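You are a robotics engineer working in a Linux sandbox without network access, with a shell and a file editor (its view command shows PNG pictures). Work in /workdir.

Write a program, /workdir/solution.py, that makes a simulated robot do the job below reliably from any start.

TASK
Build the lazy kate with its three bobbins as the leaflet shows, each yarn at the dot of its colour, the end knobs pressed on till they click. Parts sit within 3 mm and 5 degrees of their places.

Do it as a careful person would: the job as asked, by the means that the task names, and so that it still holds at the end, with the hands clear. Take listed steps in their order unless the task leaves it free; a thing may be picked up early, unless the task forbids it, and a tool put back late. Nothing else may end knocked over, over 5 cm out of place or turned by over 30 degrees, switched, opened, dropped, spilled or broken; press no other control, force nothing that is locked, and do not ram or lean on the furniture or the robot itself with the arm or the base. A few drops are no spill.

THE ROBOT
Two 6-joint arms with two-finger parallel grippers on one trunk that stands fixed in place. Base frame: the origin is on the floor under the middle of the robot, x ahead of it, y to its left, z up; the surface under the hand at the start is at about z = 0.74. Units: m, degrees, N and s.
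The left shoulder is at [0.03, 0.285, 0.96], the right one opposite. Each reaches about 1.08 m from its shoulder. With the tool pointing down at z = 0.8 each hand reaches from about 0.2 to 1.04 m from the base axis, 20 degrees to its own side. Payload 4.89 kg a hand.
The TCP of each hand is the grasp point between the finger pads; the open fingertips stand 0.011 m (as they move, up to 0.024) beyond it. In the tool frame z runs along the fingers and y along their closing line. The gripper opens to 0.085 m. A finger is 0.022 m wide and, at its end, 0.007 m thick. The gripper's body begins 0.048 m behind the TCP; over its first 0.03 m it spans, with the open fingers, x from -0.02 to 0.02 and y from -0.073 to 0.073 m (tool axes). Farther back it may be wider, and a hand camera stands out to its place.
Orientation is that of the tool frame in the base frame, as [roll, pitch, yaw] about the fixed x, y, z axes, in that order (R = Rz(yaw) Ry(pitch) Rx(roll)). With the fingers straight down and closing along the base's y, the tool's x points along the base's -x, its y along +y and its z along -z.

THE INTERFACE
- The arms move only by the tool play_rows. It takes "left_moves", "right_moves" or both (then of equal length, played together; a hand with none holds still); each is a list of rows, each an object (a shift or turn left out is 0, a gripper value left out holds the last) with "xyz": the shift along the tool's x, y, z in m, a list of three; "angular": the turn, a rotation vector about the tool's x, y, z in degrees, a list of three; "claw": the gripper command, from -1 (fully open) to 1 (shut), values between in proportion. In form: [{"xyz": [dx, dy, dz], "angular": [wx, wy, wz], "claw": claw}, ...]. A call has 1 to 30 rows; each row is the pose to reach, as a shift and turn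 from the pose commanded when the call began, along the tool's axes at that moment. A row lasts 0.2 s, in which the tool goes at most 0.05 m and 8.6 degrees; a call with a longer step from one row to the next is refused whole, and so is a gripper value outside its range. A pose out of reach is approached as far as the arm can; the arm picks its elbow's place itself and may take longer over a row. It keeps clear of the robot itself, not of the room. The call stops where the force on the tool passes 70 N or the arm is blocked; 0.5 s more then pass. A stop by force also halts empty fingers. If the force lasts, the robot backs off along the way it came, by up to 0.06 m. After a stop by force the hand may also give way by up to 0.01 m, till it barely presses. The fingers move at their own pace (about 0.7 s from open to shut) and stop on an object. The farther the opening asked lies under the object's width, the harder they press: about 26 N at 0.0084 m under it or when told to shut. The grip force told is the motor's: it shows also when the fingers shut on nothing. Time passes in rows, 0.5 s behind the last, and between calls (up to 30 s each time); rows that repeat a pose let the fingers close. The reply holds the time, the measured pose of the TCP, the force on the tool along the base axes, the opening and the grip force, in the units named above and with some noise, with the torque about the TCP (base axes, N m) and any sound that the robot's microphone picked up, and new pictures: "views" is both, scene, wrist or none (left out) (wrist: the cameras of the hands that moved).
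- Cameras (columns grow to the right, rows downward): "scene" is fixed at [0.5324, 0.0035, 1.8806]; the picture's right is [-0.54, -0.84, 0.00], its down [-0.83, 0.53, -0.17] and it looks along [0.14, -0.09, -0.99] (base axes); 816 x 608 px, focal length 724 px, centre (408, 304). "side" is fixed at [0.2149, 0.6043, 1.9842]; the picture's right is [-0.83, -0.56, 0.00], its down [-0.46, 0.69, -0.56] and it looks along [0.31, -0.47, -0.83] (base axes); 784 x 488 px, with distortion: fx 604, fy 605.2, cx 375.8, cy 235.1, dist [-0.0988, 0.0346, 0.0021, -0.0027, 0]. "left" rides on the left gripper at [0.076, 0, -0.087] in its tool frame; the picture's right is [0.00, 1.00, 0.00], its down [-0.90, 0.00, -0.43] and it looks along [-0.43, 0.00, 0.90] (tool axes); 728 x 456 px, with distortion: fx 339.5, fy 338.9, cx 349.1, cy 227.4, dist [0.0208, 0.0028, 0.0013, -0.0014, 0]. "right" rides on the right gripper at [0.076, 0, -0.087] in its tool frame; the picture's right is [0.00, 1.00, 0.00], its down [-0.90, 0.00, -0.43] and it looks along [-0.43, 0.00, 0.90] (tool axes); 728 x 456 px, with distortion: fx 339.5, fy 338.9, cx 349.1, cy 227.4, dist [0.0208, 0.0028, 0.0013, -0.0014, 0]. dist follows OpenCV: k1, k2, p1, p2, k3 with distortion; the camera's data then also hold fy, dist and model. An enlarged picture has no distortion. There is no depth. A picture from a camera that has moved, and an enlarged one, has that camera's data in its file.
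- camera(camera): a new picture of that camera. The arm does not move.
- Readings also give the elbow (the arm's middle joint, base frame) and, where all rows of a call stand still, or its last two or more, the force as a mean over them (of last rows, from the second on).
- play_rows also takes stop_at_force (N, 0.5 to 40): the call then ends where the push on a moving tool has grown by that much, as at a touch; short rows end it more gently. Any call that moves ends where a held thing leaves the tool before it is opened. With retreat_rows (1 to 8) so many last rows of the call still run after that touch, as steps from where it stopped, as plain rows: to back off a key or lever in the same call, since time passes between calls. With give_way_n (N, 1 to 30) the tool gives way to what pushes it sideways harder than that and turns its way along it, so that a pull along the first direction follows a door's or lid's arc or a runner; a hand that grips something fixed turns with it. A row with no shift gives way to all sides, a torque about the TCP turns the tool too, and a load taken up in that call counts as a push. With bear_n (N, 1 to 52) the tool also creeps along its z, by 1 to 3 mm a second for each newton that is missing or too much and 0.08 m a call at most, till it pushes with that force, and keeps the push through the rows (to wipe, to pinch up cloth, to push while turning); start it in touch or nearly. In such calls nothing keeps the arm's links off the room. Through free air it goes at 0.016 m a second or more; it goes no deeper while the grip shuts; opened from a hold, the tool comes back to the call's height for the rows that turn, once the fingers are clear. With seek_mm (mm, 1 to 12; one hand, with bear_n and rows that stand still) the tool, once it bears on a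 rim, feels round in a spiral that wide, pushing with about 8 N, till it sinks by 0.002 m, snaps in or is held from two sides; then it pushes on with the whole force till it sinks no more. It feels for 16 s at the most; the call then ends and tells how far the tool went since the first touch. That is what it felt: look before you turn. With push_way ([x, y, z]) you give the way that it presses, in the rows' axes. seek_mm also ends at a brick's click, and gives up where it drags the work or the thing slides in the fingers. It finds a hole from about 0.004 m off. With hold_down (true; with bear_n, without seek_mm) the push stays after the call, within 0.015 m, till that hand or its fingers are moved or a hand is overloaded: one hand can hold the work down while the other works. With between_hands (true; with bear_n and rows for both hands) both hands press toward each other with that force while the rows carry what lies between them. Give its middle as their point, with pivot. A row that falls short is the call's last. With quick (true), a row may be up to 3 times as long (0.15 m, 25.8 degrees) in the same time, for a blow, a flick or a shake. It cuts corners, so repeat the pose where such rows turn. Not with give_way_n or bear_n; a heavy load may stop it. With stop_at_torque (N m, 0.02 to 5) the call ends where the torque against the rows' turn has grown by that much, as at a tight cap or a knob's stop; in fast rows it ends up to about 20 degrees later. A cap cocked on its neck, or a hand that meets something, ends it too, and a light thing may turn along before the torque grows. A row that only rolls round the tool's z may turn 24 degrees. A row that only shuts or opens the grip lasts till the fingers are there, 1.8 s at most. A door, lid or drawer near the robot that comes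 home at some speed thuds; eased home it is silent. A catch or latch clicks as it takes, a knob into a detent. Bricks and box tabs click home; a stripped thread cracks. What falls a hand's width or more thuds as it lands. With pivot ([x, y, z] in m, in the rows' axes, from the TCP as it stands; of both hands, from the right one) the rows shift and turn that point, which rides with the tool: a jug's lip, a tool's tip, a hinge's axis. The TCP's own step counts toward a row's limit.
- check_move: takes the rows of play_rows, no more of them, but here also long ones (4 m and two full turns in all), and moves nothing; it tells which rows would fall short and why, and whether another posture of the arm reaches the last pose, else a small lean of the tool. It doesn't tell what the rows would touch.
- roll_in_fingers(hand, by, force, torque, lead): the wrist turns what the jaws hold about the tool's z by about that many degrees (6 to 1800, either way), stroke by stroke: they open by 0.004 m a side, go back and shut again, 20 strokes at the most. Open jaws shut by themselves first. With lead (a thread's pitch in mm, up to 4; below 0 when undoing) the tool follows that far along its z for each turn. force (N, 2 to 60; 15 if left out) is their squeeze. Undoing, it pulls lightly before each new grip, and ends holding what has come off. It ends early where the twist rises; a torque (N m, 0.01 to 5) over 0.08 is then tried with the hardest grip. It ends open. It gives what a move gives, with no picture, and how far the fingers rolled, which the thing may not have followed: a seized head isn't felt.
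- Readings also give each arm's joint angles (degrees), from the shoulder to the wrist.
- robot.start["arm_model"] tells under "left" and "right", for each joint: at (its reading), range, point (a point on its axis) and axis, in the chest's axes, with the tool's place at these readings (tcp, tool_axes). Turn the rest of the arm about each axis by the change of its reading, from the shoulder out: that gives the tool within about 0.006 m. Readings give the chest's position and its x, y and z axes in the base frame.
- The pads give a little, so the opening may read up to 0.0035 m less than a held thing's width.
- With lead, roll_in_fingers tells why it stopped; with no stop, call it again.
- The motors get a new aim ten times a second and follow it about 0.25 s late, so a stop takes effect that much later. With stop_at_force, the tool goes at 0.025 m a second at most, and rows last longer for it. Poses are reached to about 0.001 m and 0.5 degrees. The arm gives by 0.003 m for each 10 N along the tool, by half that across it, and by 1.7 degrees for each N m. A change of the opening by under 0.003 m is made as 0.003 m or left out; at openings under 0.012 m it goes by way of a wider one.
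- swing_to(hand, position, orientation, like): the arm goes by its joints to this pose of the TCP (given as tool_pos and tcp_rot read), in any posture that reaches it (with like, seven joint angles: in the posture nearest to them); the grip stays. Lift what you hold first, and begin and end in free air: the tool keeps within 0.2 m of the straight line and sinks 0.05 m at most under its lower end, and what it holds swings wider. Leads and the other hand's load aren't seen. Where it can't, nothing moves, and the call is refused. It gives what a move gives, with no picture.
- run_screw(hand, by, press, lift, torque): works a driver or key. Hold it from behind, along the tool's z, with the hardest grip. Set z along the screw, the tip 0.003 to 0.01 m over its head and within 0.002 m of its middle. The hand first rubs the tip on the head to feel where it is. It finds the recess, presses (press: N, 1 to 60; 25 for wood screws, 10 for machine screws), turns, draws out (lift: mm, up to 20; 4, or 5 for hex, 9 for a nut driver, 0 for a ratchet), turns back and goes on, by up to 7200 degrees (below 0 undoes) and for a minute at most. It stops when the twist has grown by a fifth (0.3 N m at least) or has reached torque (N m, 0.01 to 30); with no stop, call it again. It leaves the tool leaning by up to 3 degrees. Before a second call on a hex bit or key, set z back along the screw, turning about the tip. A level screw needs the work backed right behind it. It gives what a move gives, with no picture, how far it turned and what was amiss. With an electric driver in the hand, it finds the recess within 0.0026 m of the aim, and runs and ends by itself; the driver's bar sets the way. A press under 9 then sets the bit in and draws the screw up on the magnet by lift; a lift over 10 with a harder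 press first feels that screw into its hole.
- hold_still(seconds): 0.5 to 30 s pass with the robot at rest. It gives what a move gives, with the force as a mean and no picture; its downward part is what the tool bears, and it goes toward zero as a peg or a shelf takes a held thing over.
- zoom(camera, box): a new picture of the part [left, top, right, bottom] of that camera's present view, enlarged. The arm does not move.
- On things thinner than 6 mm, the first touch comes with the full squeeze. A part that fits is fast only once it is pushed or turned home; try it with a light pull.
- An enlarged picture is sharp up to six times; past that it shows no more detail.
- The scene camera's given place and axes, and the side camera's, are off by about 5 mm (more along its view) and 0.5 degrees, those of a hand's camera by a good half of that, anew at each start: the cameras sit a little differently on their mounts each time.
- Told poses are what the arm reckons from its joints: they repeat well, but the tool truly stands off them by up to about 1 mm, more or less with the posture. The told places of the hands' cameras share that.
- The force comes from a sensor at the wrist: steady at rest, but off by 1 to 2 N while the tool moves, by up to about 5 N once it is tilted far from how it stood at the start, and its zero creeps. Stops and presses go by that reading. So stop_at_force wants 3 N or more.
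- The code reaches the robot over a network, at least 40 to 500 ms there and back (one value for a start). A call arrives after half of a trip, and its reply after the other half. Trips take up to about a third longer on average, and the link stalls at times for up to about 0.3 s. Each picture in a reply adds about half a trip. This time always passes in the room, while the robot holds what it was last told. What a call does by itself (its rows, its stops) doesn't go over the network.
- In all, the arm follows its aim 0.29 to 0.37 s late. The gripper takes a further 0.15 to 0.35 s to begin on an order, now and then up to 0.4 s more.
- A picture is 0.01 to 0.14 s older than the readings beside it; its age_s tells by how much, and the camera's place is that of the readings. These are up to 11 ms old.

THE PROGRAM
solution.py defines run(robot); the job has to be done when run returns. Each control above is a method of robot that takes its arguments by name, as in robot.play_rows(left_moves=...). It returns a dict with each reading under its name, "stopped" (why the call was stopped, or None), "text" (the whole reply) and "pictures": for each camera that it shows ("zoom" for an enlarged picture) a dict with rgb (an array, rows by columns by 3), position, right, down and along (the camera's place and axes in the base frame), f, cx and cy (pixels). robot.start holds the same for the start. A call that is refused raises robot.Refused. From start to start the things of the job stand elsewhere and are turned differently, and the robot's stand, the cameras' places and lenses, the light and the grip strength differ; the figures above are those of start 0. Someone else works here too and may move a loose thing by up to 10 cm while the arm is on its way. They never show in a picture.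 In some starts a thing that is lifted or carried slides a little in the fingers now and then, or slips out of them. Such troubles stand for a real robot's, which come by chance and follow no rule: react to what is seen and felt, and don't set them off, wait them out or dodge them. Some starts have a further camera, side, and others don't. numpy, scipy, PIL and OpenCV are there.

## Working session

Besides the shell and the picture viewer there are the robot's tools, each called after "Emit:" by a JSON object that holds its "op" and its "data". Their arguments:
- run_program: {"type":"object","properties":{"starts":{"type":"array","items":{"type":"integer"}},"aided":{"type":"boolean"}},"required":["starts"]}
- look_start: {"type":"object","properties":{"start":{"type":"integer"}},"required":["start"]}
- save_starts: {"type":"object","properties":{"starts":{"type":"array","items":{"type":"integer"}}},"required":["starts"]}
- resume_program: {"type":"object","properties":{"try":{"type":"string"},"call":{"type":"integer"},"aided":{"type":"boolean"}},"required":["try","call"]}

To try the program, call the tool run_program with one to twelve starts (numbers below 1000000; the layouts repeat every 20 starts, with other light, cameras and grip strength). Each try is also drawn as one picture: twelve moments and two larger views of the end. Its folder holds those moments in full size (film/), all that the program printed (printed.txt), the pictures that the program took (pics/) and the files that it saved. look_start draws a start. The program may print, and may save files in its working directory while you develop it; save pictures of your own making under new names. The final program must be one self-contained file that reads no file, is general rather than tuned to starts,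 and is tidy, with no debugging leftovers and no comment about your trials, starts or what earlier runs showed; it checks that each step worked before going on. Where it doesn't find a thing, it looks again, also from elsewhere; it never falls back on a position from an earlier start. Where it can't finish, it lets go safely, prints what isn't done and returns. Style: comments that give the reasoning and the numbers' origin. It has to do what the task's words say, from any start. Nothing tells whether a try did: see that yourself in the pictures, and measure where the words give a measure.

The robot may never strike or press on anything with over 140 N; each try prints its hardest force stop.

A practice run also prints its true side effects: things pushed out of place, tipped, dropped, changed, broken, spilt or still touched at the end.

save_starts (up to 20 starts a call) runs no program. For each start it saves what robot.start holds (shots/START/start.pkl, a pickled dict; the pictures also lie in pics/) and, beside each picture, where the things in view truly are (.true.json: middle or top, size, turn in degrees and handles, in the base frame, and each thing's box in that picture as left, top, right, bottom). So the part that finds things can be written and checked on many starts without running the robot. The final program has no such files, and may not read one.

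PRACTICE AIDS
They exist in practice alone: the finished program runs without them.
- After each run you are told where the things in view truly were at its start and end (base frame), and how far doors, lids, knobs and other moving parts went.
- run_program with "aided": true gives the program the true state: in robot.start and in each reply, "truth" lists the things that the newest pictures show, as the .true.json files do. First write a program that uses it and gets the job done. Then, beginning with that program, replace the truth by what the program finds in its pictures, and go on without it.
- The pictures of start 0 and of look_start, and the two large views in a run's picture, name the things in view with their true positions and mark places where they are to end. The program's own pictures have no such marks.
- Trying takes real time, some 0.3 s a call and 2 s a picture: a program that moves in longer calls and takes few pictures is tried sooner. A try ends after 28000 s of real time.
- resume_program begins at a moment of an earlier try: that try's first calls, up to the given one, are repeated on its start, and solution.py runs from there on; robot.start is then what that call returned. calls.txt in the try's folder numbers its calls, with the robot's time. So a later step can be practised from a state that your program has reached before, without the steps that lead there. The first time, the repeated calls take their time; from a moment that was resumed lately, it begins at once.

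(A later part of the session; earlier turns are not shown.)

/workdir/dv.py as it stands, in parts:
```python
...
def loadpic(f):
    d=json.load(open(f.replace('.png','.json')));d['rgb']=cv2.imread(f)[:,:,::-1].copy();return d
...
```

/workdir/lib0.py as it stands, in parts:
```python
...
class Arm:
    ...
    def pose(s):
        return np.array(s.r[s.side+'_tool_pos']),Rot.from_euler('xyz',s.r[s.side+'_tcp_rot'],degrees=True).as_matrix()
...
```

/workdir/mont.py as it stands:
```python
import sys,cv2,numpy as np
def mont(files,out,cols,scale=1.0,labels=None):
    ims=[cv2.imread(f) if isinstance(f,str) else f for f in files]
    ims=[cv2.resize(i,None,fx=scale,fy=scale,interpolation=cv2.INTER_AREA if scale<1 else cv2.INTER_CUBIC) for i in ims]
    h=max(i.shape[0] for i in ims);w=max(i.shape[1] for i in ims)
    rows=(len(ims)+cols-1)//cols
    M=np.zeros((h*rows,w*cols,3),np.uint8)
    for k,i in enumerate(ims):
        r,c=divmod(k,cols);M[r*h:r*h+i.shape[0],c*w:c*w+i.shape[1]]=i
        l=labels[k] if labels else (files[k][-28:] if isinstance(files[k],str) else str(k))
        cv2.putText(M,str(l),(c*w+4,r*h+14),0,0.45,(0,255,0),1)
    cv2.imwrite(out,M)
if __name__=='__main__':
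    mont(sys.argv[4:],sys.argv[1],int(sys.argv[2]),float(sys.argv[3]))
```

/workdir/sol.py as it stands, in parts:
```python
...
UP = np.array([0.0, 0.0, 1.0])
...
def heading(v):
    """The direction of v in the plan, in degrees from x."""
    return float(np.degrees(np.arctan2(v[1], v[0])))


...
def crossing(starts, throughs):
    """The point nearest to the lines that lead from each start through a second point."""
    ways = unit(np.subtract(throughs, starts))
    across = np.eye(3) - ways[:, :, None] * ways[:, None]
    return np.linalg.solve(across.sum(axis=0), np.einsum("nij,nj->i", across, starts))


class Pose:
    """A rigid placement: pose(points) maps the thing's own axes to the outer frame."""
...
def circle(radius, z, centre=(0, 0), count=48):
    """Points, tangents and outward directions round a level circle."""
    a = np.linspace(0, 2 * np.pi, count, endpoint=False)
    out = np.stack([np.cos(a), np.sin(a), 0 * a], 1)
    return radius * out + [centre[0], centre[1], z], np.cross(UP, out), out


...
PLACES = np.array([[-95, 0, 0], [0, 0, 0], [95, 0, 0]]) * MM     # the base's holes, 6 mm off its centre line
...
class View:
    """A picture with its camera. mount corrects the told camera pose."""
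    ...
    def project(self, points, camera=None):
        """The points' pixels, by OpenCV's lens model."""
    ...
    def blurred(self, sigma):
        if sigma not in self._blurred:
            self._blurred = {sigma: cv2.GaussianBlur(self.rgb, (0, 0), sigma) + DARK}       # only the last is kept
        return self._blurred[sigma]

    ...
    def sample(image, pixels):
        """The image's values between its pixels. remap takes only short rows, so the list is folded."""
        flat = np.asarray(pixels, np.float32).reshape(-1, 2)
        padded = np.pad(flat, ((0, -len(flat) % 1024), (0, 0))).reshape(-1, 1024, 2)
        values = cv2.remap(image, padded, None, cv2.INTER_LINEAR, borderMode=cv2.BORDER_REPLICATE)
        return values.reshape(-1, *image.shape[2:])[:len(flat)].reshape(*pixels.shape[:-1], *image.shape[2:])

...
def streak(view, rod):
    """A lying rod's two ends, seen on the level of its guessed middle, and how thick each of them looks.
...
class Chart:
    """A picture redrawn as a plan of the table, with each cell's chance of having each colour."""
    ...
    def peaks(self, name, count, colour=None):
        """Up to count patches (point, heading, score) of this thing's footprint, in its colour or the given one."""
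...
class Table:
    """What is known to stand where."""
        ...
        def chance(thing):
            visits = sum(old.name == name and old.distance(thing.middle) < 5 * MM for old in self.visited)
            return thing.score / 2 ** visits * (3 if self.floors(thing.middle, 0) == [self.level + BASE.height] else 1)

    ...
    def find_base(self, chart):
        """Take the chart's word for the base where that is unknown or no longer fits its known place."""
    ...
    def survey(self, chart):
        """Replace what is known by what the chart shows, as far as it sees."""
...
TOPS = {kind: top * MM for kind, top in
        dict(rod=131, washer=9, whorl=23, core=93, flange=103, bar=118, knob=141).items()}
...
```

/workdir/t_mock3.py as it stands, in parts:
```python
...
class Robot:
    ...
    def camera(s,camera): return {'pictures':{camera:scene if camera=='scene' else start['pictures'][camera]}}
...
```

```bash
cd /workdir && cat > t_458.py <<'E'
from sol import *
import dv
from mont import mont
ims=[];L=[]
def go(d,scene,pairs):
    t=Table();ch=Chart(View(dv.loadpic(d+scene+'.png')));t.find_base(ch);t.built={('rod',k):Pose(PLACES[k]+TOPS['rod']*UP) for k in (0,)}
    t.survey(ch);rod=max([x for x in t.loose if x.name=='rod' and x.lies],key=lambda x:x.score);print(rod.middle,heading(rod.pose.axis),rod.score)
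    for pair in pairs:
        S=[]
        for f in pair:
            v=View(dv.loadpic(d+f+'.png'));im=v.rgb[:,:,::-1].astype(np.uint8).copy()
            try:
                e,th=streak(v,rod);S.append((v.camera.p,e,th));print(f,e.round(4).tolist(),np.linalg.norm(e[0]-e[1]).round(4),np.round(th,2))
                for u in v.project(e): cv2.circle(im,tuple(int(x) for x in u),6,(0,255,0),1)
            except Setback as x: print(f,x)
            ims.append(im);L.append(f)
        if len(S)==2:
            eyes, ends, th = map(np.array, zip(*S));h,f=[crossing(eyes, ends[:, k]) for k in np.argsort(th.sum(axis=0))];print('  len',np.linalg.norm(h-f),h,f)
go('runs/062_start458/pics/','087_scene',[('089_zoom','092_zoom'),('104_zoom','106_zoom'),('135_zoom','137_zoom')])
for f in ('096_zoom','101_zoom','111_zoom'): ims.append(cv2.imread('runs/062_start458/pics/'+f+'.png'));L.append(f)
mont(ims,'m.png',3,0.8,L)
E
python t_458.py; sed -n 119,175p runs/061_start425/log.txt | grep -E "streak|!!" | cut -c1-150;  grep -E "streak" runs/061_start425/log.txt | cut -c1-150
```

```text
    streak [[0.6663, 0.1657, 0.7441], [0.7914, 0.2214, 0.7441]] [1.22 2.55]
    streak [[0.6663, 0.1657, 0.7441], [0.8051, 0.2275, 0.7441]] [ 1.04 -0.39]
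!! locate_lying_rod the rod is not where it was
!! pick the rod is not where it was
!! add the rod is not where it was
    streak [[0.6663, 0.1657, 0.7441], [0.7914, 0.2214, 0.7441]] [1.22 2.55]
    streak [[0.6663, 0.1657, 0.7441], [0.8051, 0.2275, 0.7441]] [ 1.04 -0.39]
    streak [[0.6663, 0.1657, 0.7441], [0.7905, 0.221, 0.7441]] [1.16 2.4 ]
    streak [[0.6663, 0.1657, 0.7441], [0.8051, 0.2275, 0.7441]] [ 1.   -0.34]
    streak [[0.6654, 0.1653, 0.7441], [0.8051, 0.2275, 0.7441]] [0.8  0.33]
    streak [[0.6663, 0.1657, 0.7441], [0.8061, 0.2279, 0.7441]] [ 0.83 -0.29]Traceback (most recent call last):
  File "/workdir/t_458.py", line 19, in <module>
    go('runs/062_start458/pics/','087_scene',[('089_zoom','092_zoom'),('104_zoom','106_zoom'),('135_zoom','137_zoom')])
    ~~^^^^^^^^^^^^^^^^^^^^^^^^^^^^^^^^^^^^^^^^^^^^^^^^^^^^^^^^^^^^^^^^^^^^^^^^^^^^^^^^^^^^^^^^^^^^^^^^^^^^^^^^^^^^^^^^^
  File "/workdir/t_458.py", line 7, in go
    t.survey(ch);rod=max([x for x in t.loose if x.name=='rod' and x.lies],key=lambda x:x.score);print(rod.middle,heading(rod.pose.axis),rod.score)
                     ~~~^^^^^^^^^^^^^^^^^^^^^^^^^^^^^^^^^^^^^^^^^^^^^^^^^^^^^^^^^^^^^^^^^^^^^^^
ValueError: max() iterable argument is empty
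```

View /workdir/m.png

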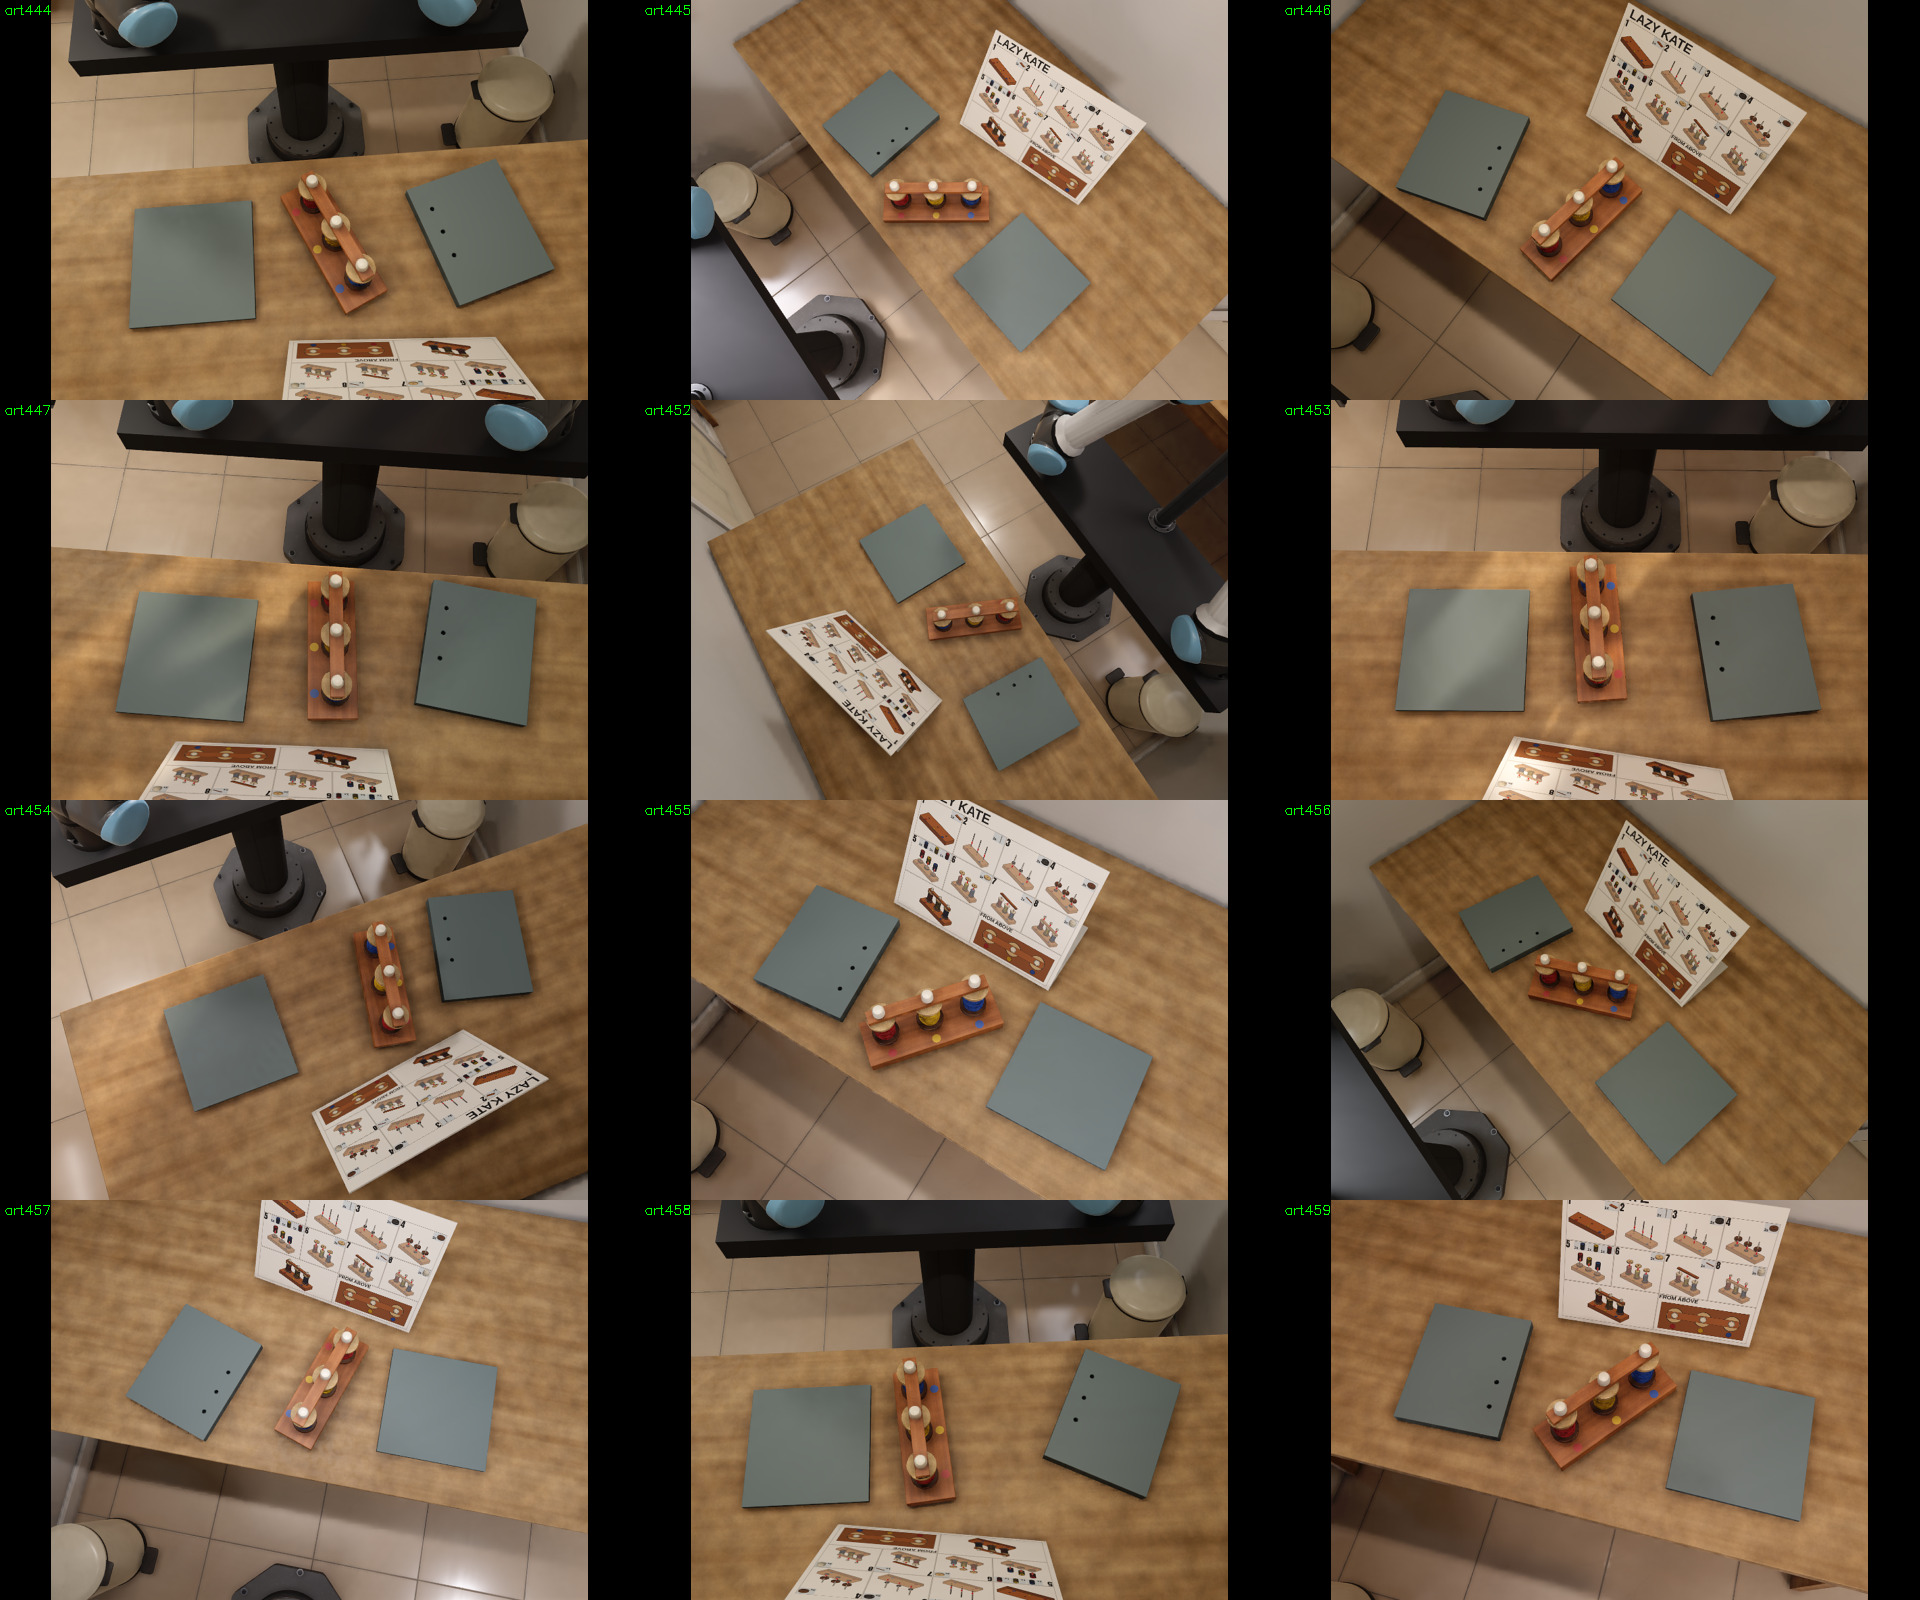

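```bash
cd /workdir && python - <<'E'
import cv2
from mont import mont
d='runs/062_start458/pics/'
L=['087_scene','089_zoom','092_zoom','096_zoom','099_scene','101_zoom','104_zoom','106_zoom','111_zoom','135_zoom','137_zoom','143_zoom']
ims=[cv2.imread(d+f+'.png') for f in L]
ims=[i[130:586,88:] if 'scene' in f else i for i,f in zip(ims,L)]
mont(ims,'m.png',4,0.62,L)
E
```

```text
(no output)
```

View /workdir/m.png

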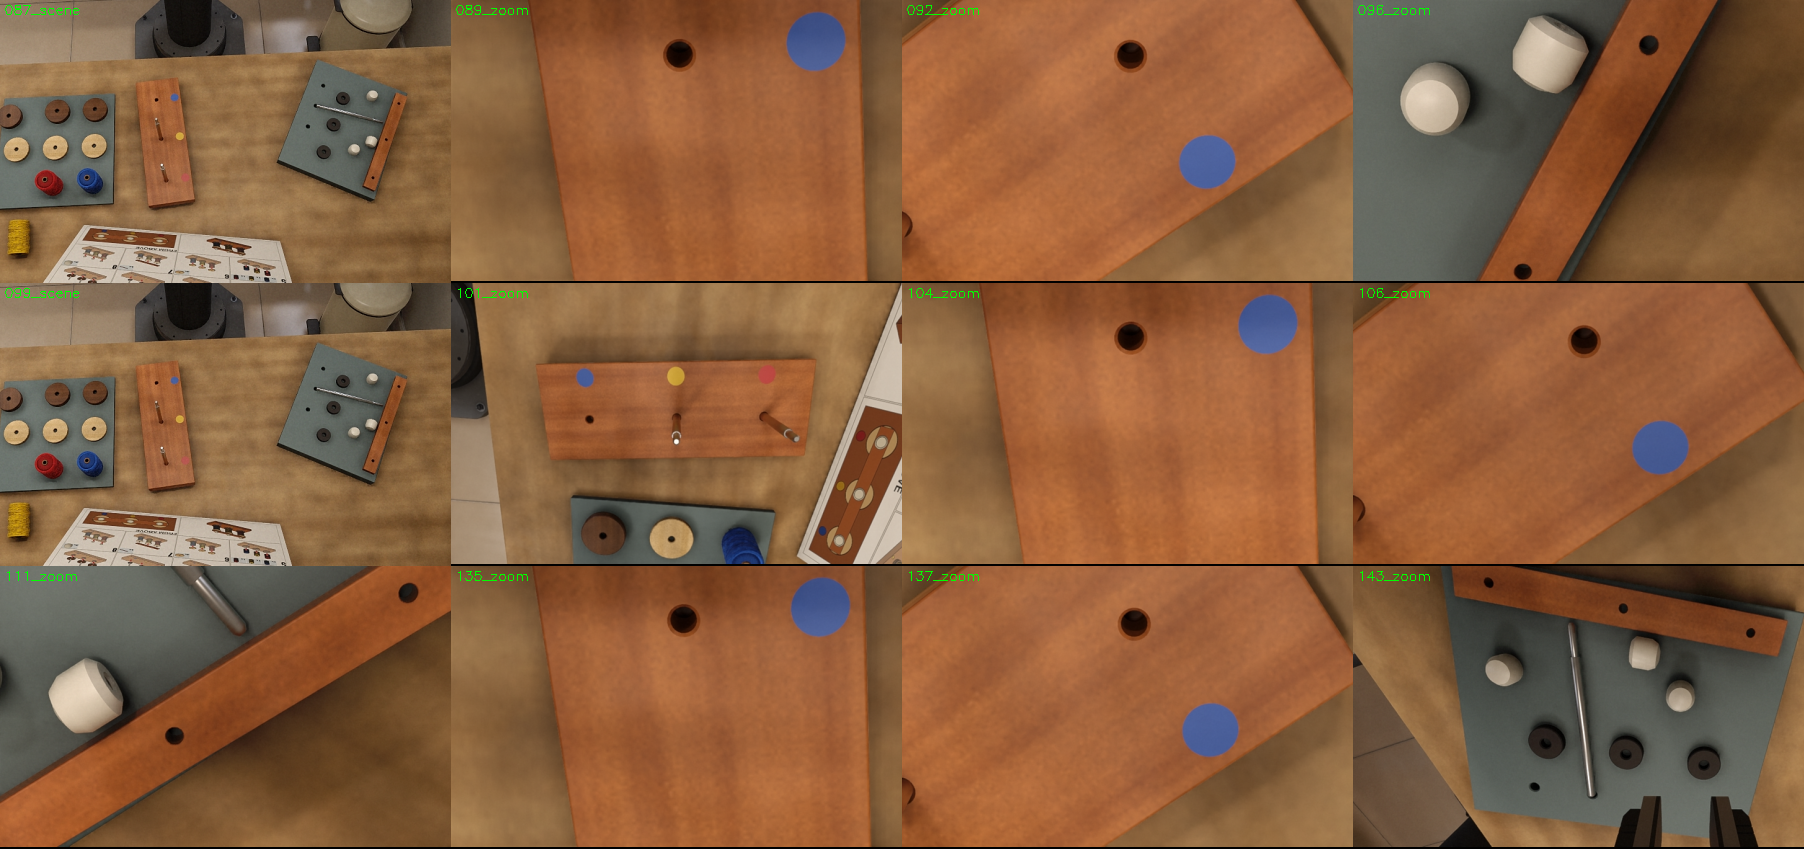

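```bash
cd /workdir && cat > t_458.py <<'E'
from sol import *
import dv
from mont import mont
d='runs/062_start458/pics/'
ims=[]
for f in ('087_scene','099_scene','113_scene'):
    t=Table();ch=Chart(View(dv.loadpic(d+f+'.png')));t.find_base(ch);t.built={('rod',k):Pose(PLACES[k]+TOPS['rod']*UP) for k in (0,1)}
    t.survey(ch);print([(p.round(3),y,round(s,2)) for p,y,s in ch.peaks('rod',3)]);print([(x.middle.round(3),round(x.score,2)) for x in t.loose if x.name=='rod'])
view=ch.view;sl=np.s_[50:170,380:480]
blue = np.log(view.sample(view.blurred(0.7), ch.pixels)[..., 2])
ground = sum(ch.chance[name] for name in ("table", "shadow", "teal", "cherry"))
bright = cv2.morphologyEx(blue, cv2.MORPH_TOPHAT, np.ones((5, 5))) / 0.2
gap = cv2.morphologyEx(ground, cv2.MORPH_BLACKHAT, np.ones((9, 9)), borderValue=0)
g=lambda a:np.repeat((np.clip(a,0,1)*255).astype(np.uint8)[sl][...,None],3,2)
mont([view.sample(view.rgb,ch.pixels)[sl][...,::-1].astype(np.uint8),g(ground),g(bright),g(gap),g(ch.chance['steel'])],'m.png',5,3.5,['plan','ground','bright','gap','steel'])
E
python t_458.py; ls t_*.py
```

```text
[(array([0.605, 0.37 , 0.765]), np.int64(72), 0.26)]
[(array([0.634, 0.263, 0.822]), 0.06), (array([0.584, 0.287, 0.822]), 0.08), (array([0.535, 0.311, 0.822]), 0.05), (array([0.636, 0.428, 0.822]), 0.08), (array([0.686, 0.404, 0.822]), 0.15), (array([0.735, 0.38 , 0.822]), 0.09)]
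[(array([0.605, 0.37 , 0.765]), np.int64(72), 0.26), (array([ 0.58 , -0.038,  0.765]), np.int64(6), 0.15)]
[(array([0.634, 0.263, 0.822]), 0.07), (array([0.584, 0.287, 0.822]), 0.07), (array([0.535, 0.311, 0.822]), 0.04), (array([0.636, 0.428, 0.822]), 0.08), (array([0.686, 0.404, 0.822]), 0.11), (array([0.735, 0.38 , 0.822]), 0.07)]
[(array([0.605, 0.37 , 0.765]), np.int64(72), 0.26)]
[(array([0.634, 0.263, 0.822]), 0.05), (array([0.584, 0.287, 0.822]), 0.05), (array([0.535, 0.311, 0.822]), 0.03), (array([0.636, 0.428, 0.822]), 0.07), (array([0.686, 0.404, 0.822]), 0.09), (array([0.735, 0.38 , 0.822]), 0.07)]
t_379.py
t_393.py
t_437.py
t_458.py
t_a.py
t_b.py
t_bar.py
t_bar2.py
t_bg.py
t_cal.py
t_cal2.py
t_col.py
t_conv.py
t_core.py
t_dim.py
t_drops.py
t_eq.py
t_eq2.py
t_f.py
t_g.py
t_geo.py
t_head.py
t_head2.py
t_head3.py
t_head4.py
t_head5.py
t_head6.py
t_head7.py
t_head8.py
t_held.py
t_hw.py
t_knob.py
t_low.py
t_lr.py
t_m.py
t_mock.py
t_mock2.py
t_mock3.py
t_prof.py
t_rod.py
t_rod2.py
t_rod3.py
t_s.py
t_sceneerr.py
t_sock.py
t_sq.py
t_st.py
t_sur.py
```

View /workdir/m.png

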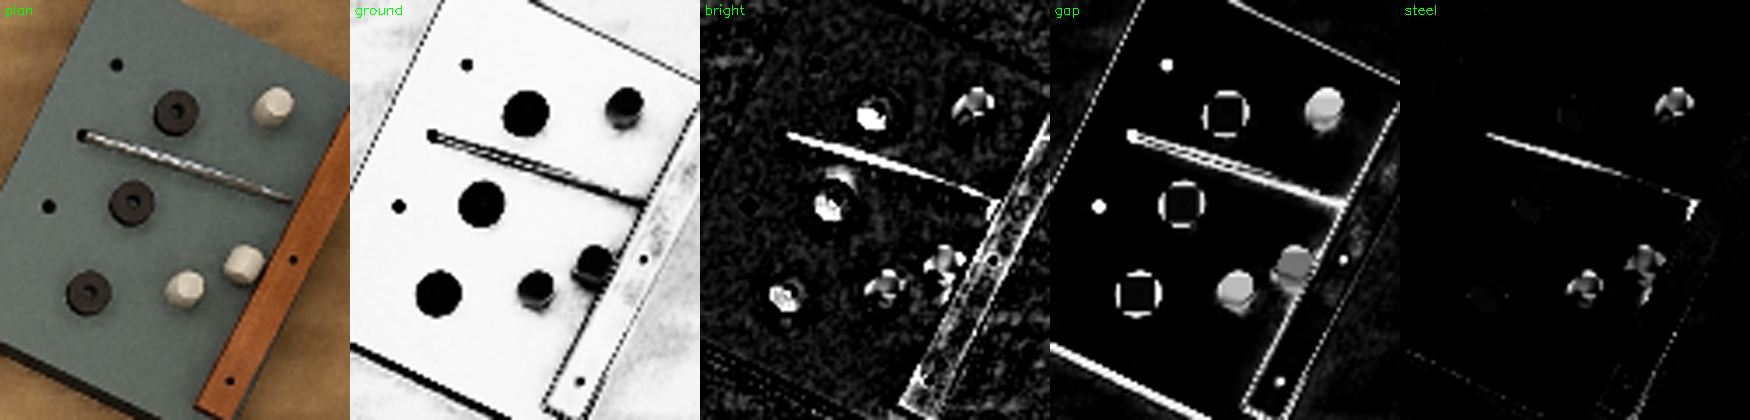

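```bash
cd /workdir && cmp solution.py sol_061_final.py
```

```text
(no output)
```

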